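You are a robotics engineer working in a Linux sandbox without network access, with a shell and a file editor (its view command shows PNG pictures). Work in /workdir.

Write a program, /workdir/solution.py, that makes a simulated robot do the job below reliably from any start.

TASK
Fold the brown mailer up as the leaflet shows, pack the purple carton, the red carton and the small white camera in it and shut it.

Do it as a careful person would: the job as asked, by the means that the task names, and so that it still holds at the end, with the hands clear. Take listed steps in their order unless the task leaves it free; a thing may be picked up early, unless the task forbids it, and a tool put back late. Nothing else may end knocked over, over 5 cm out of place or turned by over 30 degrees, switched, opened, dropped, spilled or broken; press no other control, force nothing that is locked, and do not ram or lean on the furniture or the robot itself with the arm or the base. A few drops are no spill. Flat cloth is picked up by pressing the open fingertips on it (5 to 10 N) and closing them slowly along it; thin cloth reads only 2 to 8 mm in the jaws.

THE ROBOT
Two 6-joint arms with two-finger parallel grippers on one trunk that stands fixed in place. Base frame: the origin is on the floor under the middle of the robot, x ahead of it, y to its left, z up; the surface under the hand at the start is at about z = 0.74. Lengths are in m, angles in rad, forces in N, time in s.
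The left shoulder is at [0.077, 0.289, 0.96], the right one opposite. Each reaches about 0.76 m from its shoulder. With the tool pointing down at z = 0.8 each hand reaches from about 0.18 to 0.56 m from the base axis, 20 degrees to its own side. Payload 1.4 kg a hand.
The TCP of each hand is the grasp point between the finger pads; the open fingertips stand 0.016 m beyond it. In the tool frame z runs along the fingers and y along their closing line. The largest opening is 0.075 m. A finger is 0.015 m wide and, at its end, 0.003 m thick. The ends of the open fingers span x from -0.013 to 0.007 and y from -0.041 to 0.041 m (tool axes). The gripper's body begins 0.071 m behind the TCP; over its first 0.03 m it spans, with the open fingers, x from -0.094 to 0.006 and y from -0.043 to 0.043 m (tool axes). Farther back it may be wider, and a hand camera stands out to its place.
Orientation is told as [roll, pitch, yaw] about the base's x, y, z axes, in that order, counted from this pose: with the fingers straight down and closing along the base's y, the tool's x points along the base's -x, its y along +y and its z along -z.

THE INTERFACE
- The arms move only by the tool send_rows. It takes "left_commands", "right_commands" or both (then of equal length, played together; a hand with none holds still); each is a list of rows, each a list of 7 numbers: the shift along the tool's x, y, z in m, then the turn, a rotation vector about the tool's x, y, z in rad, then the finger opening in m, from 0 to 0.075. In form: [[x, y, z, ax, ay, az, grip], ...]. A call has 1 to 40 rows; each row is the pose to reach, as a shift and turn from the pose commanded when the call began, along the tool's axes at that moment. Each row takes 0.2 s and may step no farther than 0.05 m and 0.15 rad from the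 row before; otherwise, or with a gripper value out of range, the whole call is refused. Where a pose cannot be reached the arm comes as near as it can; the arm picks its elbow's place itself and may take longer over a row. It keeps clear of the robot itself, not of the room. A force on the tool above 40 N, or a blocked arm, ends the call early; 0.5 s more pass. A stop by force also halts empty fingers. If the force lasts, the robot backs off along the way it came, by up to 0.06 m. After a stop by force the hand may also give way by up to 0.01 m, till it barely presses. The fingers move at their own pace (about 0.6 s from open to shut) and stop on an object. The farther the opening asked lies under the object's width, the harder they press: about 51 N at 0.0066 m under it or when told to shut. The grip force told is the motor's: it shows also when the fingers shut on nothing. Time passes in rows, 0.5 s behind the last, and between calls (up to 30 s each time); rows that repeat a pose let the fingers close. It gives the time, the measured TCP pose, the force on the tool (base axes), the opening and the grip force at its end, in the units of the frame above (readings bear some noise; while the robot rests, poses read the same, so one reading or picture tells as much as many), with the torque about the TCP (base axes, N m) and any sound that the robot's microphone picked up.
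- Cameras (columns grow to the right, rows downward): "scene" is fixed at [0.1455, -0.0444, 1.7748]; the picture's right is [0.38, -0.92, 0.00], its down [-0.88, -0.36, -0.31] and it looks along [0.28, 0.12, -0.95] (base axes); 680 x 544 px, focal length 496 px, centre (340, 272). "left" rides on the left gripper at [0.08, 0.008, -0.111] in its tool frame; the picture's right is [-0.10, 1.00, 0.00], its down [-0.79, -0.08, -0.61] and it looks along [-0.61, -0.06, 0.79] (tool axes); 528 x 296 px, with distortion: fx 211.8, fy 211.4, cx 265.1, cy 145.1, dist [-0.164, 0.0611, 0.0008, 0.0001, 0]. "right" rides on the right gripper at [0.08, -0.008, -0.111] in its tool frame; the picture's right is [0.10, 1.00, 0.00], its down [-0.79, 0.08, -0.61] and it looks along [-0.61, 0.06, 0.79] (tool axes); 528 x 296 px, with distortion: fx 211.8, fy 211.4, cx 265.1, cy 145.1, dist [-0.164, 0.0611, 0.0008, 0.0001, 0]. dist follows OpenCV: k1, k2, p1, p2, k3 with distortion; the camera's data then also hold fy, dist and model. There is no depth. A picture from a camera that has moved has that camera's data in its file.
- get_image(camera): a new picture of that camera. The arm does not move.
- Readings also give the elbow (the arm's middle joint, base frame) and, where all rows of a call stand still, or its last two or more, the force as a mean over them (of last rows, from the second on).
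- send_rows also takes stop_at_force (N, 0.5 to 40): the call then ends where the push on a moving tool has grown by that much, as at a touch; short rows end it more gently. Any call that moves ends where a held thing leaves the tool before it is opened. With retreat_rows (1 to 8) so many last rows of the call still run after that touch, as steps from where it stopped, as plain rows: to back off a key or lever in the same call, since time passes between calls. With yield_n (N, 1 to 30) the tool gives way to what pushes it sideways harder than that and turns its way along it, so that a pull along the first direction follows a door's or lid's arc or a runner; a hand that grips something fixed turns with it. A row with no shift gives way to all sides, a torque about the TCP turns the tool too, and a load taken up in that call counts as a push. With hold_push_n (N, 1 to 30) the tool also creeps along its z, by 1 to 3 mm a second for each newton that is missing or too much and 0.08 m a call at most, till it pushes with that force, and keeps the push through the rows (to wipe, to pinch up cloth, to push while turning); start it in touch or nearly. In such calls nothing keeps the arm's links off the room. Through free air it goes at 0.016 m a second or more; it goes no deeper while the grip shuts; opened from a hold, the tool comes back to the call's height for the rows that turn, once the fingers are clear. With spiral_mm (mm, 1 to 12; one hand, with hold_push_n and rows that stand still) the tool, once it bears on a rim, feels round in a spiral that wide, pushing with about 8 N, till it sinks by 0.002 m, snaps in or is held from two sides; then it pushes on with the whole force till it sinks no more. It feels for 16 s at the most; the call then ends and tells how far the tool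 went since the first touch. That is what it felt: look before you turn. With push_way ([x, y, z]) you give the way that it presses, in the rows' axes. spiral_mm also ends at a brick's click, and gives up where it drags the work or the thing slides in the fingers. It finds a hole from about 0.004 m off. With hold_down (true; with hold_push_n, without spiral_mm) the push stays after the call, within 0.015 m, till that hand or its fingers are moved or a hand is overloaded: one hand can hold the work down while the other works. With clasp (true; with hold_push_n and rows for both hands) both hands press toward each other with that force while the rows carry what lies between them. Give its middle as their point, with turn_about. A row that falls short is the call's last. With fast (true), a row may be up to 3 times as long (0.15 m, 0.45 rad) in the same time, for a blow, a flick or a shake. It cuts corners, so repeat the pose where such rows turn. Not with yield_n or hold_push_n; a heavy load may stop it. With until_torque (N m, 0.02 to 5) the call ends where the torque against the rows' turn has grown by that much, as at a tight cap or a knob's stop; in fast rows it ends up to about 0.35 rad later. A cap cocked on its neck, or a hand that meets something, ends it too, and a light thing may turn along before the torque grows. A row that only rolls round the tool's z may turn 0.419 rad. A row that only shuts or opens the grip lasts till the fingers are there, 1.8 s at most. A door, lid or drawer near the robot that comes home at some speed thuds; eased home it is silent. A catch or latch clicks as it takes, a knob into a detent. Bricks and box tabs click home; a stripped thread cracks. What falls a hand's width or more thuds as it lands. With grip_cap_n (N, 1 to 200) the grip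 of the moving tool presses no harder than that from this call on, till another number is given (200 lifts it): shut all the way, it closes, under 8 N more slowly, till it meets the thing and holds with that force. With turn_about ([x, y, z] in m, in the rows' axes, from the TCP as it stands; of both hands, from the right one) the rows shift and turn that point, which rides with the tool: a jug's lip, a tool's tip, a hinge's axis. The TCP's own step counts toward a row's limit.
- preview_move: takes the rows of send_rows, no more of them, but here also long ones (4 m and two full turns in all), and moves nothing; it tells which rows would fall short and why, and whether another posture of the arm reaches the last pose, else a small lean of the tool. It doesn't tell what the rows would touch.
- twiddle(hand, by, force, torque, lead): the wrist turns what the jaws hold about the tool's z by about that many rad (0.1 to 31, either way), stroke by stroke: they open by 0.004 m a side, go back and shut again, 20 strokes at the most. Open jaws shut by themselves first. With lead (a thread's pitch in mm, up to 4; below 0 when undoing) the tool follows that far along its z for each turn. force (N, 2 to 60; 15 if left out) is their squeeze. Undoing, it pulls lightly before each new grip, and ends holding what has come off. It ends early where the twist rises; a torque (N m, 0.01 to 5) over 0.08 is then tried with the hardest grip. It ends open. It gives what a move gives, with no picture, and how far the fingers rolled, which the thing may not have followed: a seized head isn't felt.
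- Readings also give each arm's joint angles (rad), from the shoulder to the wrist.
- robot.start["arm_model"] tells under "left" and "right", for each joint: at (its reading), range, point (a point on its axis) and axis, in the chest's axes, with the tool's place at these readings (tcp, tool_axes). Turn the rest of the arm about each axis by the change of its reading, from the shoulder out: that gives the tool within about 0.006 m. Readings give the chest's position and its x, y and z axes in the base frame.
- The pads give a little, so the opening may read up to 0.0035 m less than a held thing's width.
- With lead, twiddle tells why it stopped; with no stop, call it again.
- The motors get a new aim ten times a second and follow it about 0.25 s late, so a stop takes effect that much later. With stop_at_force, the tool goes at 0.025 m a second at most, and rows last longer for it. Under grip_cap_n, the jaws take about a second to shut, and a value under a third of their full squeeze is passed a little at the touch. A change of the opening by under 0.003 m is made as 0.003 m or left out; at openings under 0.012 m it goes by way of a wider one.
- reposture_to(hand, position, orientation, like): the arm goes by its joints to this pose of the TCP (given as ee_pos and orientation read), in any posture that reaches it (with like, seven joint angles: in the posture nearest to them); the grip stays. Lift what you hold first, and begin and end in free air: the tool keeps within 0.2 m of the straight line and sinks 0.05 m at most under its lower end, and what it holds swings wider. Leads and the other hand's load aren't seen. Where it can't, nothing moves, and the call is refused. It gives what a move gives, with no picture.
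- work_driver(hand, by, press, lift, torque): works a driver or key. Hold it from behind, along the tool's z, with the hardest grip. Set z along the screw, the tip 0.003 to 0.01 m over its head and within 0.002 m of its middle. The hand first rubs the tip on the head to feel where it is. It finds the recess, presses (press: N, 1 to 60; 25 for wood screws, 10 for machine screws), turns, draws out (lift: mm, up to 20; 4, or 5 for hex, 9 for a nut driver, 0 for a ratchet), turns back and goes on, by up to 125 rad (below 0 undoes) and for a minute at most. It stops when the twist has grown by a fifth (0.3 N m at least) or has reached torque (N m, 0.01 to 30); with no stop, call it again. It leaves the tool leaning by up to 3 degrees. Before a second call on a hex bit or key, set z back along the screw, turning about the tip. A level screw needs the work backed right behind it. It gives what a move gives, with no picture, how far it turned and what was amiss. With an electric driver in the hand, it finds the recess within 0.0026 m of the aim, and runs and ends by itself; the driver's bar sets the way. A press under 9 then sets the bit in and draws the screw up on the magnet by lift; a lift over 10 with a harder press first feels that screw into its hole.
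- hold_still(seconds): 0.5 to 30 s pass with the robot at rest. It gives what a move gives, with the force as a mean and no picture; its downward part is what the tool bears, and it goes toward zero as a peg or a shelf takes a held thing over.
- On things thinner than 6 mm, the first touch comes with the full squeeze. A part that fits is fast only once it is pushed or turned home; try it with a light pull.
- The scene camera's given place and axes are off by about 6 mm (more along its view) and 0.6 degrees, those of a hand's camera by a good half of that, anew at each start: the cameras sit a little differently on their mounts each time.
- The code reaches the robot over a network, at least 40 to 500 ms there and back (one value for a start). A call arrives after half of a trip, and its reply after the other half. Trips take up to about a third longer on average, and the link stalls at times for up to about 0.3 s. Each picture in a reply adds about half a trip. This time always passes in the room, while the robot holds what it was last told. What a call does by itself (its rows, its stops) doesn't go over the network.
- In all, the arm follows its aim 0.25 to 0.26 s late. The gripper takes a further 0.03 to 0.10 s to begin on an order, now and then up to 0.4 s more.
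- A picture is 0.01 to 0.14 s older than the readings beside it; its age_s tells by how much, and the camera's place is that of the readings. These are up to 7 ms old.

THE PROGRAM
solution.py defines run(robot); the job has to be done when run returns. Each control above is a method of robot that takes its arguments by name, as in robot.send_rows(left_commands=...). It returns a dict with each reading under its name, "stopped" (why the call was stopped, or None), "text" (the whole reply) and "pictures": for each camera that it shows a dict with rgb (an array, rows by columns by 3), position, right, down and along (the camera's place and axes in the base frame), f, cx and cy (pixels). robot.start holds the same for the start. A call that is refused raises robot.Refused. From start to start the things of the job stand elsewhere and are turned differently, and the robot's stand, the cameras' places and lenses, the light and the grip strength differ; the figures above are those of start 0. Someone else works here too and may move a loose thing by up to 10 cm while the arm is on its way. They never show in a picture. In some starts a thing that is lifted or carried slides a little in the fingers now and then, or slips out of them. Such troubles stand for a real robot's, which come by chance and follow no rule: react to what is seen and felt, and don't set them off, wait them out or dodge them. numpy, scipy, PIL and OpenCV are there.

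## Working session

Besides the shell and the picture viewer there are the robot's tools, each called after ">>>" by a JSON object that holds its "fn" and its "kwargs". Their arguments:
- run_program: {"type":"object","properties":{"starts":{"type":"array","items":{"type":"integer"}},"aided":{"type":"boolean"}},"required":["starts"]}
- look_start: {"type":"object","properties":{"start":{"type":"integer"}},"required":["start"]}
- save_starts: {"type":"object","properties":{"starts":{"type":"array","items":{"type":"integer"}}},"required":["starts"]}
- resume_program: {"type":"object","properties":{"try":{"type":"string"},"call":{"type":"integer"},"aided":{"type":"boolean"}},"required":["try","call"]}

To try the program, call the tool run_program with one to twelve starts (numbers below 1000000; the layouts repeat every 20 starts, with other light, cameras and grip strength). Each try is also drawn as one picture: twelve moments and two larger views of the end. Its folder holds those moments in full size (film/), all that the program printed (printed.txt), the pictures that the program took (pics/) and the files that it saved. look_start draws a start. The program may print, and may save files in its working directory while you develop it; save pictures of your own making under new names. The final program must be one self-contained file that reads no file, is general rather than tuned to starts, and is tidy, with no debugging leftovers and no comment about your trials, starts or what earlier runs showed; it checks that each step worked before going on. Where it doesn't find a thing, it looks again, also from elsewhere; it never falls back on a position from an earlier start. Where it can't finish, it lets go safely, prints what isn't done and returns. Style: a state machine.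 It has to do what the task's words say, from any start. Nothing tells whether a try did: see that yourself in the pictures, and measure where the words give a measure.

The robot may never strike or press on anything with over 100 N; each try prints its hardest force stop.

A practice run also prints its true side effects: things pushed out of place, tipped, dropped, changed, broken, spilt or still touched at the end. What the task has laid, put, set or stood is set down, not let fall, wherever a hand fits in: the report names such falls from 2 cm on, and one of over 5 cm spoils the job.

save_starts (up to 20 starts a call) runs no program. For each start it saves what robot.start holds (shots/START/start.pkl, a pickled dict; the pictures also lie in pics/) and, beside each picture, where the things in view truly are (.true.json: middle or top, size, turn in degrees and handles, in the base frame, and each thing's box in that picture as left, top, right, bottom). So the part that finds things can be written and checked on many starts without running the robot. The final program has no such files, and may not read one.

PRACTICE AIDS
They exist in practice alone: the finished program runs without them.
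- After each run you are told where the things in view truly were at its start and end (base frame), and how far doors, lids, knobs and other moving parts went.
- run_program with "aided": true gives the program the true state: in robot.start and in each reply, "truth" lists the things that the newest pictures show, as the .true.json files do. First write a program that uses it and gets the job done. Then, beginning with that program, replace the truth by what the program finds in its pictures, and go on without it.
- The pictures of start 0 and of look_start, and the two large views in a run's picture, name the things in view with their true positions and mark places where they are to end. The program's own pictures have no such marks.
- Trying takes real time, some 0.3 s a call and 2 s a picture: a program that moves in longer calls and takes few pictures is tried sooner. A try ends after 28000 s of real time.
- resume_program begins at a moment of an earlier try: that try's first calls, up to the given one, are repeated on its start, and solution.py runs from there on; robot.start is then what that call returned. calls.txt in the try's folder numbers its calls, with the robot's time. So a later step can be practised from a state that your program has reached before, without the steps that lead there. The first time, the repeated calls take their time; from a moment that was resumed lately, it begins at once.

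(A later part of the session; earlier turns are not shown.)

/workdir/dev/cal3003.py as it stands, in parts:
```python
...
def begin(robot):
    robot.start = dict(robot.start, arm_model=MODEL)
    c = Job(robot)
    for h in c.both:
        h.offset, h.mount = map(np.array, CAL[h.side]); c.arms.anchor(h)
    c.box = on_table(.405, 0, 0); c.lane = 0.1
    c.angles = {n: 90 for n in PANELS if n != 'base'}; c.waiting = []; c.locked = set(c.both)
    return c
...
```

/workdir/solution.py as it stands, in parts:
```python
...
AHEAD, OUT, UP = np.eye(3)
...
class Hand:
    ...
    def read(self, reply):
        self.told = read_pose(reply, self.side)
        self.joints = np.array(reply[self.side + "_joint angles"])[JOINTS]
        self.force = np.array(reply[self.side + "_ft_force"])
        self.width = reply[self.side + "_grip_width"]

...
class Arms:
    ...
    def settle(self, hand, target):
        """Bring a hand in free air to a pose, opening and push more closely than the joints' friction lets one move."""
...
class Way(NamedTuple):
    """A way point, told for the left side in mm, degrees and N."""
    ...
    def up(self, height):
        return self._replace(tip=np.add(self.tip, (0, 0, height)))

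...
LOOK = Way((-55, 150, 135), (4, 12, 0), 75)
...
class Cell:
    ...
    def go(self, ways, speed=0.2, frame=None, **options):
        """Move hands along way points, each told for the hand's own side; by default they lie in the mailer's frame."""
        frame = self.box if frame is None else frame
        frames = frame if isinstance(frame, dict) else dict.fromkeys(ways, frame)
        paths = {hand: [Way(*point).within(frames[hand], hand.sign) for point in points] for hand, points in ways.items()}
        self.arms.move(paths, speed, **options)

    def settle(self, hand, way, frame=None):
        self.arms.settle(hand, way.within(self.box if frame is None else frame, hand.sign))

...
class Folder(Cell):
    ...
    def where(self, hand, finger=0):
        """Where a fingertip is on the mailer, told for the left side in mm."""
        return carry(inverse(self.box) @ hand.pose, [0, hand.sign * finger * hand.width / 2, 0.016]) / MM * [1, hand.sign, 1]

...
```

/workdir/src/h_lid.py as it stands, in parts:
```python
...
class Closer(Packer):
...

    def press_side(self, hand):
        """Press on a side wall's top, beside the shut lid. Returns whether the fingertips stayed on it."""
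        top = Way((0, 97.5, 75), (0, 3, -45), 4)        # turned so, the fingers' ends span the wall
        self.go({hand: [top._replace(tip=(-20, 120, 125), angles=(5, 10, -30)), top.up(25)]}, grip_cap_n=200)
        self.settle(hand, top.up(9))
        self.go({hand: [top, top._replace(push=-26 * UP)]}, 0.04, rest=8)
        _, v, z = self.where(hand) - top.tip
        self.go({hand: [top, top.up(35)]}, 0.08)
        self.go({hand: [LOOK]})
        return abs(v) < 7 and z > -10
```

>>> {"fn": "resume_program", "kwargs": {"try": "111_start3003", "call": 520, "aided": true}}

```text
start 3003: the program ran to its end; ended at 992 s after 91 calls; force stops 0; side effects: none; picture: runs/116_start3003/film.png
truly, at the start (base frame, m): brown mailer middle [0.386, 0.123, 0.741], turned -92.0 degrees; purple carton middle [0.508, -0.096, 0.748], turned -94.0 degrees; brown mailer inside top [0.39, 0.123, 0.743], turned -92.0 degrees; red carton middle [0.643, -0.092, 0.748], turned -97.0 degrees; small white camera middle [0.534, 0.343, 0.754], turned -89.0 degrees; brown mailer left front ear middle [0.295, 0.254, 0.741], turned to -0.0 degrees (shut 90.0, open 0.0); brown mailer right inner wall middle [0.378, -0.093, 0.741], turned to 0.0 degrees (shut 90.0, open 0.0); brown mailer right wall top middle [0.38, -0.055, 0.741], turned to 0.0 degrees (shut 90.0, open 0.0); brown mailer left outer wall middle [0.391, 0.262, 0.741], turned to 0.0 degrees (shut 90.0, open 0.0); brown mailer right outer wall middle [0.381, -0.016, 0.741], turned to 0.0 degrees (shut 90.0, open 0.0); brown mailer right front ear middle [0.286, -0.001, 0.741], turned to -0.0 degrees (shut 90.0, open 0.0); brown mailer left wall top middle [0.392, 0.301, 0.741], turned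 to 0.0 degrees (shut 90.0, open 0.0); brown mailer front wall middle [0.289, 0.126, 0.741], turned to 0.0 degrees (shut 90.0, open 0.0); folded red t-shirt middle [0.353, -0.258, 0.771], turned -89.0 degrees; brown mailer left inner wall middle [0.394, 0.339, 0.741], turned to 0.0 degrees (shut 90.0, open 0.0); travel bottle middle [0.495, -0.17, 0.782], turned -115.0 degrees
truly, at the end (base frame, m): brown mailer left wall top middle [0.408, 0.101, 0.812], turned to 93.8 degrees (shut 90.0, open 0.0); brown mailer right wall top middle [0.405, -0.099, 0.812], turned to 93.9 degrees (shut 90.0, open 0.0); brown mailer left front ear middle [0.374, 0.101, 0.776], turned to 89.6 degrees (shut 90.0, open 0.0); brown mailer right front ear middle [0.37, -0.099, 0.776], turned to 89.5 degrees (shut 90.0, open 0.0); brown mailer left outer wall middle [0.408, 0.104, 0.777], turned to 89.6 degrees (shut 90.0, open 0.0); brown mailer left lid wing middle [0.409, 0.092, 0.784], turned to 92.7 degrees (shut 90.0, open 0.0); brown mailer right outer wall middle [0.405, -0.103, 0.777], turned to 89.6 degrees (shut 90.0, open 0.0); brown mailer right lid wing middle [0.406, -0.09, 0.784], turned to 91.6 degrees (shut 90.0, open 0.0); brown mailer left inner wall middle [0.408, 0.097, 0.777], turned to 85.6 degrees (shut 90.0, open 0.0); brown mailer right inner wall middle [0.405, -0.096, 0.777], turned to 85.5 degrees (shut 90.0, open 0.0); folded red t-shirt middle [0.353, -0.258, 0.771], turned -89.0 degrees; folded yellow t-shirt middle [0.351, -0.255, 0.75], turned -91.0 degrees; brown mailer lid middle [0.407, 0.001, 0.81], turned to 90.9 degrees (shut 90.0, open 0.0); travel bottle middle [0.495, -0.17, 0.782], turned -115.0 degrees; brown mailer front wall middle [0.344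, 0.002, 0.777], turned to 89.4 degrees (shut 90.0, open 0.0); brown mailer tuck flap middle [0.347, 0.002, 0.776], turned to 88.7 degrees (shut 90.0, open 0.0)
truly, parts that move: brown mailer left front ear turns from 90 (shut) to 0 (open) degrees: -0 at the start, -0 to 90 on the way, 89.6 at the end; brown mailer right inner wall turns from 90 (shut) to 0 (open) degrees: 0 at the start, 0 to 90.1 on the way, 85.5 at the end; brown mailer right wall top turns from 90 (shut) to 0 (open) degrees: 0 at the start, 0 to 94.9 on the way, 93.9 at the end; brown mailer left outer wall turns from 90 (shut) to 0 (open) degrees: 0 at the start, 0 to 90.3 on the way, 89.6 at the end; brown mailer right outer wall turns from 90 (shut) to 0 (open) degrees: 0 at the start, 0 to 89.7 on the way, 89.6 at the end; brown mailer right front ear turns from 90 (shut) to 0 (open) degrees: -0 at the start, -0 to 89.6 on the way, 89.5 at the end; brown mailer left wall top turns from 90 (shut) to 0 (open) degrees: 0 at the start, 0 to 94.9 on the way, 93.8 at the end; brown mailer front wall turns from 90 (shut) to 0 (open) degrees: 0 at the start, 0 to 89.4 on the way, 89.4 at the end
left 105 -4 [-6.1  1.2 -7.8] [ 0.2  0.6 28.6] left wall top=87.7 left inner wall=91.7 right wall top=89.3 lid=91.2 lid at [0.407, 0.001, 0.81]
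left 102 -4 [-5.3  0.6 -7.5] [ 0.  -1.3 28.4] left wall top=90.4 left inner wall=89.0 right wall top=89.3 lid=91.1 lid at [0.407, 0.001, 0.81]
left 99 -4 [-7.   0.7 -8.5] [-0.1 -0.3 27.4] left wall top=91.2 left inner wall=88.2 right wall top=89.3 lid=91.1 lid at [0.407, 0.001, 0.81]
left 96 -4 [-6.2  0.7 -7.6] [ 0.  -0.6 27.7] left wall top=91.6 left inner wall=87.8 right wall top=89.3 lid=91.1 lid at [0.407, 0.001, 0.81]
left 93 -4 [-5.   0.  -8.5] [ 0.1 -0.7 28.6] left wall top=94.8 left inner wall=85.4 right wall top=89.3 lid=91.1 lid at [0.407, 0.001, 0.81]
right 90 -4 [-6.   1.  -8.2] [ 0.6  0.  28.5] left wall top=94.8 left inner wall=85.4 right wall top=94.9 lid=91.0 lid at [0.407, 0.001, 0.81]
right 93 -4 [-7.1  0.5 -8.4] [ 0.6 -1.5 27.3] left wall top=94.8 left inner wall=85.5 right wall top=94.8 lid=91.0 lid at [0.407, 0.001, 0.81]
right 96 -4 [-4.8  0.9 -8.7] [-1.1  1.  28.3] left wall top=93.8 left inner wall=85.6 right wall top=93.9 lid=91.0 lid at [0.407, 0.001, 0.81]
right 99 -4 [-3.5  0.2 -6.8] [-0.5  1.4 27.8] left wall top=93.8 left inner wall=85.6 right wall top=93.9 lid=90.9 lid at [0.407, 0.001, 0.81]
```

```bash
cd /workdir; python3 - <<'EOF'
f='src/h_lid.py'; s=open(f).read(); s=s[:s.index('    def press_side')]
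s+='''    def press_side(self, hand):
        """Press on a side wall's top, beside the shut lid. Returns whether the fingertips stayed on it."""
        top = Way((0, 98.5, 75), (12, -4, -80))     # the fingers' flat ends span the wall and bear on its inner edge
        self.go({hand: [top._replace(tip=(-20, 120, 125)), top.up(25)]}, grip_cap_n=200)
        self.settle(hand, top.up(9))
        self.go({hand: [top, top._replace(push=-26 * UP)]}, 0.04, rest=8)
        _, aside, above = self.where(hand) - top.tip
        self.go({hand: [top, top.up(35)]}, 0.08)
        self.go({hand: [LOOK]})
        return abs(aside) < 7 and above > -18
'''
open(f,'w').write(s)
EOF
cat > dev/e45.py <<'EOF'
def run(robot):
    c = begin(robot); c.run(c.inspect)
EOF
cat src/*.py dev/cal3003.py dev/e45.py > solution.py; python3 -m py_compile solution.py; diff -r tmp/src_111 src
```

```text
diff -r tmp/src_111/h_lid.py src/h_lid.py
103a104,114
> 
>     def press_side(self, hand):
>         """Press on a side wall's top, beside the shut lid. Returns whether the fingertips stayed on it."""
>         top = Way((0, 98.5, 75), (12, -4, -80))     # the fingers' flat ends span the wall and bear on its inner edge
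>         self.go({hand: [top._replace(tip=(-20, 120, 125)), top.up(25)]}, grip_cap_n=200)
>         self.settle(hand, top.up(9))
>         self.go({hand: [top, top._replace(push=-26 * UP)]}, 0.04, rest=8)
>         _, aside, above = self.where(hand) - top.tip
>         self.go({hand: [top, top.up(35)]}, 0.08)
>         self.go({hand: [LOOK]})
>         return abs(aside) < 7 and above > -18
diff -r tmp/src_111/i_job.py src/i_job.py
35c35
<     **dict.fromkeys(("shut", "inspect"), Recovery("inspect", ("lid",))),
---
>     **dict.fromkeys(("shut", "inspect", "secure"), Recovery("inspect", ("lid",))),
46a47
>         self.unsecured = list(self.both)    # those whose side has yet to be pressed home a last time
326c327
<             return None
---
>             return self.secure if self.unsecured else None
333a335,341
>     def secure(self):
>         """press a side wall home again after the mailer has been held by it"""
>         self.see(self.unsecured[0])
>         if self.press_side(self.unsecured[0]):
>             self.unsecured.pop(0)
>         return self.secure if self.unsecured else self.inspect
> 
358c366,367
<         undone = ["fold the mailer up"] * (not folded) + [f"pack the {thing.name}" for thing in self.waiting] + ["shut the lid"]
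---
>         undone = ["fold the mailer up"] * (not folded) + [f"pack the {thing.name}" for thing in self.waiting]
>         undone.append("press the sides home" if state == self.secure else "shut the lid")
```

>>> {"fn": "resume_program", "kwargs": {"try": "111_start3003", "call": 520}}

```text
start 3003: the program ran to its end; ended at 899 s after 30 calls; force stops 0; side effects: none; picture: runs/117_start3003/film.png
truly, at the start (base frame, m): brown mailer middle [0.386, 0.123, 0.741], turned -92.0 degrees; purple carton middle [0.508, -0.096, 0.748], turned -94.0 degrees; brown mailer inside top [0.39, 0.123, 0.743], turned -92.0 degrees; red carton middle [0.643, -0.092, 0.748], turned -97.0 degrees; small white camera middle [0.534, 0.343, 0.754], turned -89.0 degrees; brown mailer left front ear middle [0.295, 0.254, 0.741], turned to -0.0 degrees (shut 90.0, open 0.0); brown mailer right inner wall middle [0.378, -0.093, 0.741], turned to 0.0 degrees (shut 90.0, open 0.0); brown mailer right wall top middle [0.38, -0.055, 0.741], turned to 0.0 degrees (shut 90.0, open 0.0); brown mailer left outer wall middle [0.391, 0.262, 0.741], turned to 0.0 degrees (shut 90.0, open 0.0); brown mailer right outer wall middle [0.381, -0.016, 0.741], turned to 0.0 degrees (shut 90.0, open 0.0); brown mailer right front ear middle [0.286, -0.001, 0.741], turned to -0.0 degrees (shut 90.0, open 0.0); brown mailer left wall top middle [0.392, 0.301, 0.741], turned to 0.0 degrees (shut 90.0, open 0.0); brown mailer front wall middle [0.289, 0.126, 0.741], turned to 0.0 degrees (shut 90.0, open 0.0); folded red t-shirt middle [0.353, -0.258, 0.771], turned -89.0 degrees; brown mailer left inner wall middle [0.394, 0.339, 0.741], turned to 0.0 degrees (shut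 90.0, open 0.0); travel bottle middle [0.495, -0.17, 0.782], turned -115.0 degrees
truly, at the end (base frame, m): brown mailer right wall top middle [0.405, -0.099, 0.812], turned to 91.6 degrees (shut 90.0, open 0.0); brown mailer left wall top middle [0.408, 0.101, 0.812], turned to 91.8 degrees (shut 90.0, open 0.0); brown mailer right front ear middle [0.37, -0.099, 0.776], turned to 89.5 degrees (shut 90.0, open 0.0); brown mailer right outer wall middle [0.405, -0.103, 0.777], turned to 89.6 degrees (shut 90.0, open 0.0); brown mailer left outer wall middle [0.408, 0.104, 0.777], turned to 89.6 degrees (shut 90.0, open 0.0); brown mailer right lid wing middle [0.406, -0.09, 0.784], turned to 91.6 degrees (shut 90.0, open 0.0); brown mailer left lid wing middle [0.409, 0.092, 0.784], turned to 92.7 degrees (shut 90.0, open 0.0); brown mailer right inner wall middle [0.405, -0.096, 0.777], turned to 87.9 degrees (shut 90.0, open 0.0); brown mailer left inner wall middle [0.408, 0.097, 0.777], turned to 87.6 degrees (shut 90.0, open 0.0); folded red t-shirt middle [0.353, -0.258, 0.771], turned -89.0 degrees; folded yellow t-shirt middle [0.351, -0.255, 0.75], turned -91.0 degrees; brown mailer lid middle [0.407, 0.001, 0.81], turned to 91.1 degrees (shut 90.0, open 0.0); travel bottle middle [0.495, -0.17, 0.782], turned -115.0 degrees; brown mailer front wall middle [0.344, 0.002, 0.777], turned to 89.4 degrees (shut 90.0, open 0.0); brown mailer tuck flap middle [0.347, 0.002, 0.776], turned to 88.5 degrees (shut 90.0, open 0.0); travel bottle middle [0.495, -0.228, 0.782], turned -65.0 degrees
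truly, parts that move: brown mailer left front ear turns from 90 (shut) to 0 (open) degrees: -0 at the start, -0 to 89.6 on the way, 89.6 at the end; brown mailer right inner wall turns from 90 (shut) to 0 (open) degrees: 0 at the start, 0 to 90.1 on the way, 87.9 at the end; brown mailer right wall top turns from 90 (shut) to 0 (open) degrees: 0 at the start, 0 to 91.7 on the way, 91.6 at the end; brown mailer left outer wall turns from 90 (shut) to 0 (open) degrees: 0 at the start, 0 to 89.8 on the way, 89.6 at the end; brown mailer right outer wall turns from 90 (shut) to 0 (open) degrees: 0 at the start, 0 to 90.2 on the way, 89.6 at the end; brown mailer right front ear turns from 90 (shut) to 0 (open) degrees: -0 at the start, -0 to 89.8 on the way, 89.5 at the end; brown mailer left wall top turns from 90 (shut) to 0 (open) degrees: 0 at the start, 0 to 92.8 on the way, 91.8 at the end; brown mailer front wall turns from 90 (shut) to 0 (open) degrees: 0 at the start, 0 to 89.4 on the way, 89.4 at the end
The mailer is folded up, packed and shut.
```

```bash
cd /workdir; cat src/*.py > solution.py; python3 -m py_compile solution.py && cp solution.py tmp/solution_118.py; grep -n -i "truth\|open(\|pickle\|start [0-9]\|debug" solution.py; sed -n 1,16p solution.py
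```

```text
"""Fold a mailer up from its flat blank, pack two cartons and a camera in it, and shut it.

The states of the job are the methods of Job, at the end. Points on the mailer are (u, v, z): from the middle of its bottom
towards the lid, to the left and up. Folded card springs back, so each flap is turned well past the angle at which it is to stay.
"""

import re
from collections import Counter
from itertools import product
from typing import NamedTuple, Sequence

import cv2
import numpy as np
from scipy.ndimage import map_coordinates
from scipy.optimize import least_squares
from scipy.spatial.transform import Rotation
```

>>> {"fn": "run_program", "kwargs": {"starts": [4001,4003,4004,4006,4010,4012,4013,4015,4018,4019,4014,4009]}}

```text
start 4001: the program ran to its end; ended at 1008 s after 550 calls; force stops 0; side effects: none; picture: runs/118_start4001/film.png
truly, at the start (base frame, m): brown mailer middle [0.402, 0.128, 0.741], turned -86.0 degrees; purple carton middle [0.52, -0.095, 0.748], turned -90.0 degrees; brown mailer inside top [0.406, 0.128, 0.743], turned -86.0 degrees; red carton middle [0.621, -0.086, 0.748], turned -74.0 degrees; small white camera middle [0.539, 0.371, 0.754], turned -100.0 degrees; brown mailer left front ear middle [0.297, 0.248, 0.741], turned to -0.0 degrees (shut 90.0, open 0.0); brown mailer right front ear middle [0.316, -0.006, 0.741], turned to -0.0 degrees (shut 90.0, open 0.0); brown mailer left outer wall middle [0.392, 0.267, 0.741], turned to 0.0 degrees (shut 90.0, open 0.0); brown mailer right inner wall middle [0.419, -0.087, 0.741], turned to 0.0 degrees (shut 90.0, open 0.0); brown mailer front wall middle [0.306, 0.121, 0.741], turned to 0.0 degrees (shut 90.0, open 0.0); brown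 mailer right wall top middle [0.416, -0.049, 0.741], turned to 0.0 degrees (shut 90.0, open 0.0); brown mailer left wall top middle [0.389, 0.306, 0.741], turned to 0.0 degrees (shut 90.0, open 0.0); brown mailer right outer wall middle [0.413, -0.01, 0.741], turned to 0.0 degrees (shut 90.0, open 0.0); brown mailer left inner wall middle [0.386, 0.344, 0.741], turned to 0.0 degrees (shut 90.0, open 0.0); folded red t-shirt middle [0.353, -0.258, 0.771], turned -89.0 degrees; travel bottle middle [0.495, -0.17, 0.782], turned -115.0 degrees
truly, at the end (base frame, m): brown mailer left wall top middle [0.401, 0.097, 0.812], turned to 92.1 degrees (shut 90.0, open 0.0); brown mailer right wall top middle [0.393, -0.104, 0.812], turned to 92.0 degrees (shut 90.0, open 0.0); brown mailer right front ear middle [0.359, -0.102, 0.776], turned to 89.5 degrees (shut 90.0, open 0.0); brown mailer left outer wall middle [0.402, 0.1, 0.777], turned to 89.6 degrees (shut 90.0, open 0.0); brown mailer left lid wing middle [0.402, 0.087, 0.784], turned to 92.7 degrees (shut 90.0, open 0.0); brown mailer right outer wall middle [0.393, -0.107, 0.777], turned to 89.6 degrees (shut 90.0, open 0.0); brown mailer right lid wing middle [0.394, -0.095, 0.784], turned to 91.0 degrees (shut 90.0, open 0.0); brown mailer left inner wall middle [0.401, 0.093, 0.777], turned to 87.3 degrees (shut 90.0, open 0.0); brown mailer right inner wall middle [0.393, -0.1, 0.777], turned to 87.5 degrees (shut 90.0, open 0.0); folded red t-shirt middle [0.353, -0.258, 0.771], turned -89.0 degrees; folded yellow t-shirt middle [0.351, -0.255, 0.75], turned -91.0 degrees; brown mailer lid middle [0.397, -0.003, 0.81], turned to 91.1 degrees (shut 90.0, open 0.0); brown mailer front wall middle [0.335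, -0.001, 0.777], turned to 89.4 degrees (shut 90.0, open 0.0); brown mailer tuck flap middle [0.338, -0.001, 0.776], turned to 88.5 degrees (shut 90.0, open 0.0); travel bottle middle [0.495, -0.17, 0.782], turned -115.0 degrees; travel bottle middle [0.495, -0.228, 0.782], turned -65.0 degrees
truly, parts that move: brown mailer left front ear turns from 90 (shut) to 0 (open) degrees: -0 at the start, -13.5 to 164.1 on the way, 89.6 at the end; brown mailer right front ear turns from 90 (shut) to 0 (open) degrees: -0 at the start, -13.5 to 165 on the way, 89.5 at the end; brown mailer left outer wall turns from 90 (shut) to 0 (open) degrees: 0 at the start, 0 to 90.6 on the way, 89.6 at the end; brown mailer right inner wall turns from 90 (shut) to 0 (open) degrees: 0 at the start, 0 to 107.4 on the way, 87.5 at the end; brown mailer front wall turns from 90 (shut) to 0 (open) degrees: 0 at the start, 0 to 141.5 on the way, 89.4 at the end; brown mailer right wall top turns from 90 (shut) to 0 (open) degrees: 0 at the start, -3.1 to 98.1 on the way, 92 at the end; brown mailer left wall top turns from 90 (shut) to 0 (open) degrees: 0 at the start, -1.7 to 93.1 on the way, 92.1 at the end; brown mailer right outer wall turns from 90 (shut) to 0 (open) degrees: 0 at the start, 0 to 90.4 on the way, 89.6 at the end
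The mailer is folded up, packed and shut.

start 4003: the program ran to its end; ended at 1008 s after 515 calls; force stops 0; side effects: none; picture: runs/118_start4003/film.png
truly, at the start (base frame, m): brown mailer middle [0.386, 0.123, 0.741], turned -92.0 degrees; purple carton middle [0.508, -0.096, 0.748], turned -94.0 degrees; brown mailer inside top [0.39, 0.123, 0.743], turned -92.0 degrees; red carton middle [0.643, -0.093, 0.748], turned -97.0 degrees; small white camera middle [0.534, 0.343, 0.754], turned -89.0 degrees; brown mailer front wall middle [0.289, 0.126, 0.741], turned to 0.0 degrees (shut 90.0, open 0.0); brown mailer left front ear middle [0.295, 0.254, 0.741], turned to -0.0 degrees (shut 90.0, open 0.0); folded red t-shirt middle [0.353, -0.258, 0.771], turned -89.0 degrees; travel bottle middle [0.495, -0.286, 0.782], turned -90.0 degrees; brown mailer left outer wall middle [0.391, 0.262, 0.741], turned to 0.0 degrees (shut 90.0, open 0.0); folded yellow t-shirt middle [0.351, -0.255, 0.75], turned -91.0 degrees; brown mailer right front ear middle [0.286, -0.001, 0.741], turned to -0.0 degrees (shut 90.0, open 0.0); brown mailer left wall top middle [0.392, 0.301, 0.741], turned to 0.0 degrees (shut 90.0, open 0.0); travel bottle middle [0.553, -0.286, 0.782], turned -65.0 degrees; brown mailer back wall middle [0.483, 0.119, 0.741], turned to -0.0 degrees (shut 90.0, open 0.0); brown mailer right outer wall middle [0.381, -0.016, 0.741], turned to 0.0 degrees (shut 90.0, open 0.0)
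truly, at the end (base frame, m): brown mailer right wall top middle [0.401, -0.093, 0.812], turned to 92.2 degrees (shut 90.0, open 0.0); brown mailer left wall top middle [0.399, 0.107, 0.812], turned to 92.1 degrees (shut 90.0, open 0.0); brown mailer right front ear middle [0.367, -0.094, 0.776], turned to 89.6 degrees (shut 90.0, open 0.0); brown mailer right outer wall middle [0.401, -0.097, 0.777], turned to 89.6 degrees (shut 90.0, open 0.0); brown mailer right lid wing middle [0.402, -0.084, 0.784], turned to 91.5 degrees (shut 90.0, open 0.0); brown mailer left outer wall middle [0.399, 0.11, 0.777], turned to 89.6 degrees (shut 90.0, open 0.0); brown mailer left lid wing middle [0.4, 0.097, 0.784], turned to 93.6 degrees (shut 90.0, open 0.0); brown mailer right inner wall middle [0.401, -0.089, 0.777], turned to 87.3 degrees (shut 90.0, open 0.0); brown mailer left inner wall middle [0.399, 0.103, 0.777], turned to 87.3 degrees (shut 90.0, open 0.0); folded red t-shirt middle [0.353, -0.258, 0.771], turned -89.0 degrees; folded yellow t-shirt middle [0.351, -0.255, 0.75], turned -91.0 degrees; brown mailer lid middle [0.4, 0.007, 0.81], turned to 91.1 degrees (shut 90.0, open 0.0); travel bottle middle [0.495, -0.17, 0.782], turned -115.0 degrees; brown mailer front wall middle [0.338, 0.006, 0.777], turned to 89.3 degrees (shut 90.0, open 0.0); brown mailer tuck flap middle [0.341, 0.006, 0.776], turned to 88.6 degrees (shut 90.0, open 0.0); travel bottle middle [0.495, -0.228, 0.782], turned -65.0 degrees
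truly, parts that move: brown mailer front wall turns from 90 (shut) to 0 (open) degrees: 0 at the start, 0 to 141.6 on the way, 89.3 at the end; brown mailer left front ear turns from 90 (shut) to 0 (open) degrees: -0 at the start, -13.8 to 164 on the way, 89.6 at the end; brown mailer left outer wall turns from 90 (shut) to 0 (open) degrees: 0 at the start, -1.2 to 90.5 on the way, 89.6 at the end; brown mailer right front ear turns from 90 (shut) to 0 (open) degrees: -0 at the start, -13.8 to 164.5 on the way, 89.6 at the end; brown mailer left wall top turns from 90 (shut) to 0 (open) degrees: 0 at the start, -0.6 to 92.9 on the way, 92.1 at the end; brown mailer back wall turns from 90 (shut) to 0 (open) degrees: -0 at the start, -0 to 92.2 on the way, 91 at the end; brown mailer right outer wall turns from 90 (shut) to 0 (open) degrees: 0 at the start, 0 to 90.4 on the way, 89.6 at the end; brown mailer right inner wall turns from 90 (shut) to 0 (open) degrees: 0 at the start, 0 to 103.5 on the way, 87.3 at the end
The mailer is folded up, packed and shut.

start 4004: the program ran to its end; ended at 1015 s after 505 calls; force stops 0; side effects: none; picture: runs/118_start4004/film.png
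truly, at the start (base frame, m): brown mailer middle [0.253, 0.078, 0.741], turned -94.0 degrees; purple carton middle [0.454, -0.128, 0.748], turned -73.0 degrees; brown mailer inside top [0.257, 0.078, 0.743], turned -94.0 degrees; red carton middle [0.616, -0.132, 0.748], turned -89.0 degrees; small white camera middle [0.466, 0.305, 0.754], turned -89.0 degrees; brown mailer left back ear middle [0.357, 0.199, 0.741], turned to 0.0 degrees (shut 90.0, open 0.0); brown mailer left outer wall middle [0.262, 0.217, 0.741], turned to 0.0 degrees (shut 90.0, open 0.0); brown mailer left wall top middle [0.265, 0.256, 0.741], turned to 0.0 degrees (shut 90.0, open 0.0); brown mailer right back ear middle [0.339, -0.056, 0.741], turned to 0.0 degrees (shut 90.0, open 0.0); brown mailer right wall top middle [0.24, -0.099, 0.741], turned to 0.0 degrees (shut 90.0, open 0.0); brown mailer right inner wall middle [0.238, -0.137, 0.741], turned to 0.0 degrees (shut 90.0, open 0.0); brown mailer left inner wall middle [0.268, 0.294, 0.741], turned to 0.0 degrees (shut 90.0, open 0.0); brown mailer right outer wall middle [0.243, -0.06, 0.741], turned to 0.0 degrees (shut 90.0, open 0.0); travel bottle middle [0.445, -0.22, 0.782], turned -115.0 degrees; brown mailer left lid wing middle [0.453, 0.183, 0.741], turned to 0.0 degrees (shut 90.0, open 0.0); brown mailer back wall middle [0.35, 0.072, 0.741], turned to -0.0 degrees (shut 90.0, open 0.0)
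truly, at the end (base frame, m): brown mailer left wall top middle [0.401, 0.094, 0.812], turned to 92.0 degrees (shut 90.0, open 0.0); brown mailer right wall top middle [0.393, -0.106, 0.812], turned to 92.0 degrees (shut 90.0, open 0.0); brown mailer right front ear middle [0.358, -0.105, 0.776], turned to 89.6 degrees (shut 90.0, open 0.0); brown mailer left outer wall middle [0.401, 0.097, 0.777], turned to 89.6 degrees (shut 90.0, open 0.0); brown mailer left lid wing middle [0.402, 0.084, 0.784], turned to 92.6 degrees (shut 90.0, open 0.0); brown mailer left inner wall middle [0.401, 0.09, 0.777], turned to 87.5 degrees (shut 90.0, open 0.0); brown mailer right outer wall middle [0.393, -0.11, 0.777], turned to 89.6 degrees (shut 90.0, open 0.0); brown mailer right lid wing middle [0.394, -0.097, 0.784], turned to 92.3 degrees (shut 90.0, open 0.0); brown mailer right inner wall middle [0.393, -0.103, 0.777], turned to 87.5 degrees (shut 90.0, open 0.0); travel bottle middle [0.445, -0.22, 0.782], turned -115.0 degrees; brown mailer lid middle [0.397, -0.006, 0.81], turned to 91.1 degrees (shut 90.0, open 0.0); brown mailer front wall middle [0.335, -0.004, 0.777], turned to 89.3 degrees (shut 90.0, open 0.0); brown mailer tuck flap middle [0.338, -0.004, 0.776], turned to 88.6 degrees (shut 90.0, open 0.0); folded red t-shirt middle [0.303, -0.308, 0.771], turned -89.0 degrees; travel bottle middle [0.445, -0.278, 0.782], turned -65.0 degrees; folded yellow t-shirt middle [0.301, -0.305, 0.75], turned -91.0 degrees
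truly, parts that move: brown mailer left back ear turns from 90 (shut) to 0 (open) degrees: 0 at the start, 0 to 172 on the way, 89.8 at the end; brown mailer left outer wall turns from 90 (shut) to 0 (open) degrees: 0 at the start, -1.3 to 90.5 on the way, 89.6 at the end; brown mailer left wall top turns from 90 (shut) to 0 (open) degrees: 0 at the start, -1.3 to 92.6 on the way, 92 at the end; brown mailer right back ear turns from 90 (shut) to 0 (open) degrees: 0 at the start, 0 to 172 on the way, 89.6 at the end; brown mailer right wall top turns from 90 (shut) to 0 (open) degrees: 0 at the start, -0.7 to 97.7 on the way, 92 at the end; brown mailer right inner wall turns from 90 (shut) to 0 (open) degrees: 0 at the start, 0 to 107 on the way, 87.5 at the end; brown mailer left inner wall turns from 90 (shut) to 0 (open) degrees: 0 at the start, 0 to 123.5 on the way, 87.5 at the end; brown mailer right outer wall turns from 90 (shut) to 0 (open) degrees: 0 at the start, 0 to 90.4 on the way, 89.6 at the end
The mailer is folded up, packed and shut.

start 4006: the program ran to its end; ended at 888 s after 560 calls; force stops 1, the hardest at 54 N; side effects: none; picture: runs/118_start4006/film.png
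truly, at the start (base frame, m): brown mailer middle [0.33, -0.051, 0.741], turned -88.0 degrees; purple carton middle [0.459, -0.269, 0.748], turned -81.0 degrees; brown mailer inside top [0.334, -0.051, 0.743], turned -88.0 degrees; red carton middle [0.619, -0.279, 0.748], turned -95.0 degrees; small white camera middle [0.496, 0.179, 0.754], turned -86.0 degrees; brown mailer right wall top middle [0.336, -0.229, 0.741], turned to 0.0 degrees (shut 90.0, open 0.0); brown mailer right inner wall middle [0.337, -0.267, 0.741], turned to 0.0 degrees (shut 90.0, open 0.0); brown mailer right outer wall middle [0.334, -0.19, 0.741], turned to 0.0 degrees (shut 90.0, open 0.0); brown mailer right front ear middle [0.238, -0.182, 0.741], turned to -0.0 degrees (shut 90.0, open 0.0); brown mailer right back ear middle [0.43, -0.176, 0.741], turned to 0.0 degrees (shut 90.0, open 0.0); travel bottle middle [0.445, -0.37, 0.782], turned -115.0 degrees; brown mailer left front ear middle [0.231, 0.073, 0.741], turned to -0.0 degrees (shut 90.0, open 0.0); brown mailer left outer wall middle [0.326, 0.087, 0.741], turned to 0.0 degrees (shut 90.0, open 0.0); brown mailer left wall top middle [0.325, 0.126, 0.741], turned to 0.0 degrees (shut 90.0, open 0.0); folded red t-shirt middle [0.303, -0.458, 0.771], turned -89.0 degrees; travel bottle middle [0.503, -0.37, 0.782], turned -90.0 degrees
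truly, at the end (base frame, m): brown mailer right wall top middle [0.397, -0.109, 0.812], turned to 91.8 degrees (shut 90.0, open 0.0); brown mailer left wall top middle [0.414, 0.091, 0.812], turned to 92.5 degrees (shut 90.0, open 0.0); brown mailer right front ear middle [0.363, -0.106, 0.776], turned to 89.6 degrees (shut 90.0, open 0.0); brown mailer right outer wall middle [0.397, -0.112, 0.777], turned to 89.6 degrees (shut 90.0, open 0.0); brown mailer right lid wing middle [0.399, -0.099, 0.784], turned to 92.8 degrees (shut 90.0, open 0.0); brown mailer right inner wall middle [0.397, -0.105, 0.777], turned to 87.6 degrees (shut 90.0, open 0.0); brown mailer left outer wall middle [0.414, 0.094, 0.777], turned to 89.6 degrees (shut 90.0, open 0.0); brown mailer left lid wing middle [0.414, 0.083, 0.784], turned to 90.4 degrees (shut 90.0, open 0.0); brown mailer left inner wall middle [0.414, 0.087, 0.777], turned to 86.9 degrees (shut 90.0, open 0.0); brown mailer lid middle [0.406, -0.009, 0.81], turned to 91.1 degrees (shut 90.0, open 0.0); brown mailer front wall middle [0.344, -0.004, 0.777], turned to 89.3 degrees (shut 90.0, open 0.0); brown mailer tuck flap middle [0.347, -0.004, 0.776], turned to 88.5 degrees (shut 90.0, open 0.0); brown mailer back wall middle [0.466, -0.014, 0.777], turned to 91.0 degrees (shut 90.0, open 0.0); teal t-shirt middle [0.324, 0.343, 0.775], its own corners (two of the hem, then the upper outer ends) [[0.317, 0.416, 0.746], [0.301, 0.388, 0.745], [0.34, 0.284, 0.748], [0.284, 0.439, 0.745]], the middle of its top edge [0.34, 0.392, 0.788], 20% lying open; laundry tray middle [0.305, 0.35, 0.751], turned -90.0 degrees; travel bottle middle [0.445, -0.37, 0.782], turned -115.0 degrees
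truly, parts that move: brown mailer right wall top turns from 90 (shut) to 0 (open) degrees: 0 at the start, -2.4 to 93.3 on the way, 91.8 at the end; brown mailer right inner wall turns from 90 (shut) to 0 (open) degrees: 0 at the start, 0 to 111.5 on the way, 87.6 at the end; brown mailer right outer wall turns from 90 (shut) to 0 (open) degrees: 0 at the start, -2.5 to 90.5 on the way, 89.6 at the end; brown mailer right front ear turns from 90 (shut) to 0 (open) degrees: -0 at the start, -11.2 to 164.3 on the way, 89.6 at the end; brown mailer right back ear turns from 90 (shut) to 0 (open) degrees: 0 at the start, 0 to 172 on the way, 89.6 at the end; brown mailer left front ear turns from 90 (shut) to 0 (open) degrees: -0 at the start, -11.2 to 165.4 on the way, 89.6 at the end; brown mailer left outer wall turns from 90 (shut) to 0 (open) degrees: 0 at the start, -0.6 to 90.4 on the way, 89.6 at the end; brown mailer left wall top turns from 90 (shut) to 0 (open) degrees: 0 at the start, -0.4 to 97.7 on the way, 92.5 at the end
The mailer is folded up, packed and shut.

start 4010: the program ran to its end; ended at 1087 s after 531 calls; force stops 0; side effects: none; picture: runs/118_start4010/film.png
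truly, at the start (base frame, m): brown mailer middle [0.421, 0.022, 0.741], turned -91.0 degrees; purple carton middle [0.52, -0.195, 0.748], turned -90.0 degrees; brown mailer inside top [0.425, 0.021, 0.743], turned -91.0 degrees; red carton middle [0.671, -0.187, 0.748], turned -92.0 degrees; small white camera middle [0.561, 0.281, 0.754], turned -73.0 degrees; folded red t-shirt middle [0.353, -0.358, 0.771], turned -89.0 degrees; brown mailer left front ear middle [0.327, 0.15, 0.741], turned to -0.0 degrees (shut 90.0, open 0.0); brown mailer front wall middle [0.324, 0.023, 0.741], turned to 0.0 degrees (shut 90.0, open 0.0); folded yellow t-shirt middle [0.351, -0.355, 0.75], turned -91.0 degrees; brown mailer left outer wall middle [0.422, 0.16, 0.741], turned to 0.0 degrees (shut 90.0, open 0.0); brown mailer left wall top middle [0.423, 0.199, 0.741], turned to 0.0 degrees (shut 90.0, open 0.0); travel bottle middle [0.495, -0.386, 0.782], turned -90.0 degrees; brown mailer left inner wall middle [0.423, 0.238, 0.741], turned to 0.0 degrees (shut 90.0, open 0.0); travel bottle middle [0.495, -0.328, 0.782], turned -65.0 degrees; brown mailer left back ear middle [0.518, 0.148, 0.741], turned to 0.0 degrees (shut 90.0, open 0.0); travel bottle middle [0.553, -0.386, 0.782], turned -65.0 degrees
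truly, at the end (base frame, m): brown mailer middle [0.412, -0.01, 0.741], turned -93.0 degrees; brown mailer left wall top middle [0.416, 0.09, 0.812], turned to 91.1 degrees (shut 90.0, open 0.0); brown mailer right wall top middle [0.407, -0.11, 0.812], turned to 92.2 degrees (shut 90.0, open 0.0); brown mailer right front ear middle [0.373, -0.108, 0.776], turned to 89.5 degrees (shut 90.0, open 0.0); brown mailer left outer wall middle [0.417, 0.094, 0.777], turned to 89.6 degrees (shut 90.0, open 0.0); brown mailer left lid wing middle [0.417, 0.081, 0.784], turned to 92.9 degrees (shut 90.0, open 0.0); brown mailer right outer wall middle [0.407, -0.113, 0.777], turned to 89.6 degrees (shut 90.0, open 0.0); brown mailer right lid wing middle [0.408, -0.1, 0.784], turned to 92.9 degrees (shut 90.0, open 0.0); brown mailer left inner wall middle [0.416, 0.087, 0.777], turned to 88.3 degrees (shut 90.0, open 0.0); brown mailer right inner wall middle [0.407, -0.106, 0.777], turned to 87.2 degrees (shut 90.0, open 0.0); brown mailer lid middle [0.412, -0.01, 0.81], turned to 91.1 degrees (shut 90.0, open 0.0); brown mailer front wall middle [0.35, -0.007, 0.777], turned to 89.3 degrees (shut 90.0, open 0.0); brown mailer tuck flap middle [0.353, -0.007, 0.776], turned to 88.5 degrees (shut 90.0, open 0.0); travel bottle middle [0.495, -0.27, 0.782], turned -115.0 degrees; brown mailer back wall middle [0.473, -0.013, 0.777], turned to 91.0 degrees (shut 90.0, open 0.0); folded red t-shirt middle [0.353, -0.358, 0.771], turned -89.0 degrees
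truly, parts that move: brown mailer left front ear turns from 90 (shut) to 0 (open) degrees: -0 at the start, -4.1 to 164.7 on the way, 89.8 at the end; brown mailer front wall turns from 90 (shut) to 0 (open) degrees: 0 at the start, 0 to 136.7 on the way, 89.3 at the end; brown mailer left outer wall turns from 90 (shut) to 0 (open) degrees: 0 at the start, -1.7 to 90.6 on the way, 89.6 at the end; brown mailer left wall top turns from 90 (shut) to 0 (open) degrees: 0 at the start, -1.8 to 91.9 on the way, 91.1 at the end; brown mailer left inner wall turns from 90 (shut) to 0 (open) degrees: 0 at the start, 0 to 123.4 on the way, 88.3 at the end; brown mailer left back ear turns from 90 (shut) to 0 (open) degrees: 0 at the start, 0 to 172 on the way, 90 at the end; brown mailer right front ear turns from 90 (shut) to 0 (open) degrees: -0 at the start, -4.1 to 165 on the way, 89.5 at the end; brown mailer right outer wall turns from 90 (shut) to 0 (open) degrees: 0 at the start, 0 to 90.4 on the way, 89.6 at the end
The mailer is folded up, packed and shut.

start 4012: the program ran to its end; ended at 923 s after 563 calls; force stops 0; side effects: none; picture: runs/118_start4012/film.png
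truly, at the start (base frame, m): brown mailer middle [0.276, 0.034, 0.741], turned -101.0 degrees; purple carton middle [0.47, -0.195, 0.748], turned -90.0 degrees; brown mailer inside top [0.28, 0.034, 0.743], turned -101.0 degrees; red carton middle [0.577, -0.168, 0.748], turned -112.0 degrees; small white camera middle [0.454, 0.241, 0.754], turned -90.0 degrees; folded red t-shirt middle [0.303, -0.358, 0.771], turned -89.0 degrees; travel bottle middle [0.445, -0.386, 0.782], turned -90.0 degrees; brown mailer left outer wall middle [0.303, 0.171, 0.741], turned to 0.0 degrees (shut 90.0, open 0.0); folded yellow t-shirt middle [0.301, -0.355, 0.75], turned -91.0 degrees; brown mailer left back ear middle [0.394, 0.141, 0.741], turned to 0.0 degrees (shut 90.0, open 0.0); brown mailer left wall top middle [0.31, 0.209, 0.741], turned to 0.0 degrees (shut 90.0, open 0.0); brown mailer back wall middle [0.371, 0.016, 0.741], turned to -0.0 degrees (shut 90.0, open 0.0); brown mailer left front ear middle [0.206, 0.178, 0.741], turned to -0.0 degrees (shut 90.0, open 0.0); travel bottle middle [0.503, -0.386, 0.782], turned -65.0 degrees; travel bottle middle [0.445, -0.328, 0.782], turned -65.0 degrees; brown mailer left inner wall middle [0.317, 0.246, 0.741], turned to 0.0 degrees (shut 90.0, open 0.0)
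truly, at the end (base frame, m): brown mailer right wall top middle [0.406, -0.094, 0.812], turned to 90.7 degrees (shut 90.0, open 0.0); brown mailer left wall top middle [0.414, 0.106, 0.812], turned to 92.5 degrees (shut 90.0, open 0.0); brown mailer right front ear middle [0.372, -0.093, 0.776], turned to 89.6 degrees (shut 90.0, open 0.0); brown mailer right outer wall middle [0.406, -0.098, 0.777], turned to 89.6 degrees (shut 90.0, open 0.0); brown mailer right lid wing middle [0.407, -0.085, 0.784], turned to 92.5 degrees (shut 90.0, open 0.0); brown mailer left outer wall middle [0.414, 0.109, 0.777], turned to 89.6 degrees (shut 90.0, open 0.0); brown mailer left lid wing middle [0.414, 0.098, 0.784], turned to 89.8 degrees (shut 90.0, open 0.0); brown mailer right inner wall middle [0.406, -0.091, 0.777], turned to 88.7 degrees (shut 90.0, open 0.0); brown mailer left inner wall middle [0.413, 0.102, 0.777], turned to 86.9 degrees (shut 90.0, open 0.0); brown mailer lid middle [0.41, 0.006, 0.81], turned to 91.1 degrees (shut 90.0, open 0.0); brown mailer front wall middle [0.348, 0.008, 0.777], turned to 89.3 degrees (shut 90.0, open 0.0); brown mailer tuck flap middle [0.351, 0.008, 0.776], turned to 88.5 degrees (shut 90.0, open 0.0); travel bottle middle [0.445, -0.27, 0.782], turned -115.0 degrees; brown mailer back wall middle [0.471, 0.003, 0.777], turned to 91.0 degrees (shut 90.0, open 0.0); travel bottle middle [0.503, -0.27, 0.782], turned -90.0 degrees; travel bottle middle [0.445, -0.328, 0.782], turned -65.0 degrees
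truly, parts that move: brown mailer left outer wall turns from 90 (shut) to 0 (open) degrees: 0 at the start, 0 to 90.4 on the way, 89.6 at the end; brown mailer left back ear turns from 90 (shut) to 0 (open) degrees: 0 at the start, 0 to 172 on the way, 89.6 at the end; brown mailer left wall top turns from 90 (shut) to 0 (open) degrees: 0 at the start, -0.5 to 98.6 on the way, 92.5 at the end; brown mailer back wall turns from 90 (shut) to 0 (open) degrees: -0 at the start, -0 to 92.2 on the way, 91 at the end; brown mailer left front ear turns from 90 (shut) to 0 (open) degrees: -0 at the start, -3.1 to 165.1 on the way, 89.5 at the end; brown mailer left inner wall turns from 90 (shut) to 0 (open) degrees: 0 at the start, 0 to 108.5 on the way, 86.9 at the end; brown mailer right back ear turns from 90 (shut) to 0 (open) degrees: 0 at the start, 0 to 172 on the way, 89.6 at the end; brown mailer right outer wall turns from 90 (shut) to 0 (open) degrees: 0 at the start, -2.8 to 90.6 on the way, 89.6 at the end
The mailer is folded up, packed and shut.

start 4013: the program ran to its end; ended at 855 s after 499 calls; force stops 0; side effects: none; picture: runs/118_start4013/film.png
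truly, at the start (base frame, m): brown mailer middle [0.321, 0.004, 0.741], turned -93.0 degrees; purple carton middle [0.47, -0.195, 0.748], turned -90.0 degrees; brown mailer inside top [0.325, 0.004, 0.743], turned -93.0 degrees; red carton middle [0.61, -0.164, 0.748], turned -67.0 degrees; small white camera middle [0.448, 0.221, 0.754], turned -95.0 degrees; brown mailer right outer wall middle [0.312, -0.135, 0.741], turned to 0.0 degrees (shut 90.0, open 0.0); brown mailer right wall top middle [0.31, -0.174, 0.741], turned to 0.0 degrees (shut 90.0, open 0.0); brown mailer right inner wall middle [0.308, -0.212, 0.741], turned to 0.0 degrees (shut 90.0, open 0.0); brown mailer right front ear middle [0.218, -0.118, 0.741], turned to -0.0 degrees (shut 90.0, open 0.0); brown mailer right back ear middle [0.409, -0.129, 0.741], turned to 0.0 degrees (shut 90.0, open 0.0); brown mailer left outer wall middle [0.329, 0.143, 0.741], turned to 0.0 degrees (shut 90.0, open 0.0); brown mailer left wall top middle [0.331, 0.181, 0.741], turned to 0.0 degrees (shut 90.0, open 0.0); brown mailer left front ear middle [0.233, 0.137, 0.741], turned to -0.0 degrees (shut 90.0, open 0.0); brown mailer left inner wall middle [0.334, 0.22, 0.741], turned to 0.0 degrees (shut 90.0, open 0.0); brown mailer front wall middle [0.224, 0.01, 0.741], turned to 0.0 degrees (shut 90.0, open 0.0); travel bottle middle [0.445, -0.27, 0.782], turned -115.0 degrees
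truly, at the end (base frame, m): brown mailer right wall top middle [0.391, -0.1, 0.812], turned to 92.9 degrees (shut 90.0, open 0.0); brown mailer left wall top middle [0.404, 0.1, 0.812], turned to 91.6 degrees (shut 90.0, open 0.0); brown mailer right front ear middle [0.356, -0.098, 0.776], turned to 89.5 degrees (shut 90.0, open 0.0); brown mailer right outer wall middle [0.39, -0.104, 0.777], turned to 89.6 degrees (shut 90.0, open 0.0); brown mailer right lid wing middle [0.392, -0.091, 0.784], turned to 91.8 degrees (shut 90.0, open 0.0); brown mailer left outer wall middle [0.404, 0.103, 0.777], turned to 89.6 degrees (shut 90.0, open 0.0); brown mailer left lid wing middle [0.405, 0.091, 0.784], turned to 90.4 degrees (shut 90.0, open 0.0); brown mailer right inner wall middle [0.391, -0.097, 0.777], turned to 86.5 degrees (shut 90.0, open 0.0); brown mailer left inner wall middle [0.404, 0.096, 0.777], turned to 87.8 degrees (shut 90.0, open 0.0); brown mailer lid middle [0.398, 0.0, 0.81], turned to 91.1 degrees (shut 90.0, open 0.0); brown mailer front wall middle [0.336, 0.004, 0.777], turned to 89.3 degrees (shut 90.0, open 0.0); brown mailer tuck flap middle [0.339, 0.004, 0.776], turned to 88.6 degrees (shut 90.0, open 0.0); travel bottle middle [0.445, -0.27, 0.782], turned -115.0 degrees; brown mailer back wall middle [0.458, -0.005, 0.777], turned to 91.0 degrees (shut 90.0, open 0.0); travel bottle middle [0.503, -0.27, 0.782], turned -90.0 degrees; travel bottle middle [0.445, -0.328, 0.782], turned -65.0 degrees
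truly, parts that move: brown mailer right outer wall turns from 90 (shut) to 0 (open) degrees: 0 at the start, 0 to 90.4 on the way, 89.6 at the end; brown mailer right wall top turns from 90 (shut) to 0 (open) degrees: 0 at the start, -0.5 to 98.3 on the way, 92.9 at the end; brown mailer right inner wall turns from 90 (shut) to 0 (open) degrees: 0 at the start, 0 to 100.8 on the way, 86.5 at the end; brown mailer right front ear turns from 90 (shut) to 0 (open) degrees: -0 at the start, -10.7 to 163.8 on the way, 89.5 at the end; brown mailer right back ear turns from 90 (shut) to 0 (open) degrees: 0 at the start, 0 to 172 on the way, 89.7 at the end; brown mailer left outer wall turns from 90 (shut) to 0 (open) degrees: 0 at the start, 0 to 90.5 on the way, 89.6 at the end; brown mailer left wall top turns from 90 (shut) to 0 (open) degrees: 0 at the start, -2.7 to 92.3 on the way, 91.6 at the end; brown mailer left front ear turns from 90 (shut) to 0 (open) degrees: -0 at the start, -10.7 to 164.3 on the way, 89.5 at the end
The mailer is folded up, packed and shut.

start 4015: the program ran to its end; ended at 833 s after 523 calls; force stops 0; side effects: none; picture: runs/118_start4015/film.png
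truly, at the start (base frame, m): brown mailer middle [0.322, 0.05, 0.741], turned -83.0 degrees; purple carton middle [0.524, -0.128, 0.748], turned -77.0 degrees; brown mailer inside top [0.326, 0.051, 0.743], turned -83.0 degrees; red carton middle [0.654, -0.136, 0.748], turned -81.0 degrees; small white camera middle [0.489, 0.3, 0.754], turned -80.0 degrees; brown mailer left outer wall middle [0.306, 0.189, 0.741], turned to 0.0 degrees (shut 90.0, open 0.0); brown mailer left back ear middle [0.402, 0.189, 0.741], turned to 0.0 degrees (shut 90.0, open 0.0); brown mailer left wall top middle [0.301, 0.227, 0.741], turned to 0.0 degrees (shut 90.0, open 0.0); brown mailer left inner wall middle [0.297, 0.265, 0.741], turned to 0.0 degrees (shut 90.0, open 0.0); brown mailer left front ear middle [0.212, 0.166, 0.741], turned to -0.0 degrees (shut 90.0, open 0.0); brown mailer back wall middle [0.419, 0.062, 0.741], turned to -0.0 degrees (shut 90.0, open 0.0); brown mailer left lid wing middle [0.5, 0.191, 0.741], turned to 0.0 degrees (shut 90.0, open 0.0); brown mailer front wall middle [0.226, 0.039, 0.741], turned to 0.0 degrees (shut 90.0, open 0.0); folded red t-shirt middle [0.353, -0.308, 0.771], turned -89.0 degrees; brown mailer lid middle [0.513, 0.073, 0.741], turned to -0.0 degrees (shut 90.0, open 0.0); folded yellow t-shirt middle [0.351, -0.305, 0.75], turned -91.0 degrees
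truly, at the end (base frame, m): brown mailer left wall top middle [0.39, 0.105, 0.812], turned to 92.0 degrees (shut 90.0, open 0.0); brown mailer right wall top middle [0.388, -0.095, 0.812], turned to 93.0 degrees (shut 90.0, open 0.0); brown mailer right front ear middle [0.354, -0.095, 0.776], turned to 89.5 degrees (shut 90.0, open 0.0); brown mailer left outer wall middle [0.39, 0.109, 0.777], turned to 89.6 degrees (shut 90.0, open 0.0); brown mailer left lid wing middle [0.39, 0.097, 0.784], turned to 90.7 degrees (shut 90.0, open 0.0); brown mailer right outer wall middle [0.388, -0.098, 0.777], turned to 89.6 degrees (shut 90.0, open 0.0); brown mailer right lid wing middle [0.389, -0.086, 0.784], turned to 91.0 degrees (shut 90.0, open 0.0); brown mailer left inner wall middle [0.389, 0.101, 0.777], turned to 87.4 degrees (shut 90.0, open 0.0); brown mailer right inner wall middle [0.388, -0.091, 0.777], turned to 86.4 degrees (shut 90.0, open 0.0); brown mailer lid middle [0.389, 0.005, 0.81], turned to 91.1 degrees (shut 90.0, open 0.0); brown mailer front wall middle [0.327, 0.005, 0.777], turned to 89.3 degrees (shut 90.0, open 0.0); brown mailer tuck flap middle [0.33, 0.005, 0.776], turned to 88.5 degrees (shut 90.0, open 0.0); folded red t-shirt middle [0.353, -0.308, 0.771], turned -89.0 degrees; folded yellow t-shirt middle [0.351, -0.305, 0.75], turned -91.0 degrees; travel bottle middle [0.495, -0.22, 0.782], turned -115.0 degrees; brown mailer back wall middle [0.45, 0.005, 0.777], turned to 91.0 degrees (shut 90.0, open 0.0)
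truly, parts that move: brown mailer left outer wall turns from 90 (shut) to 0 (open) degrees: 0 at the start, -0.1 to 90.5 on the way, 89.6 at the end; brown mailer left back ear turns from 90 (shut) to 0 (open) degrees: 0 at the start, 0 to 172 on the way, 89.7 at the end; brown mailer left wall top turns from 90 (shut) to 0 (open) degrees: 0 at the start, -0.4 to 93 on the way, 92 at the end; brown mailer left inner wall turns from 90 (shut) to 0 (open) degrees: 0 at the start, 0 to 114.1 on the way, 87.4 at the end; brown mailer left front ear turns from 90 (shut) to 0 (open) degrees: -0 at the start, -9.9 to 164.2 on the way, 89.6 at the end; brown mailer back wall turns from 90 (shut) to 0 (open) degrees: -0 at the start, -0 to 92.2 on the way, 91 at the end; brown mailer left lid wing turns from 90 (shut) to 0 (open) degrees: 0 at the start, -4 to 172 on the way, 90.7 at the end; brown mailer front wall turns from 90 (shut) to 0 (open) degrees: 0 at the start, 0 to 139.8 on the way, 89.3 at the end
The mailer is folded up, packed and shut.

start 4018: the program ran to its end; ended at 872 s after 525 calls; force stops 0; side effects: none; picture: runs/118_start4018/film.png
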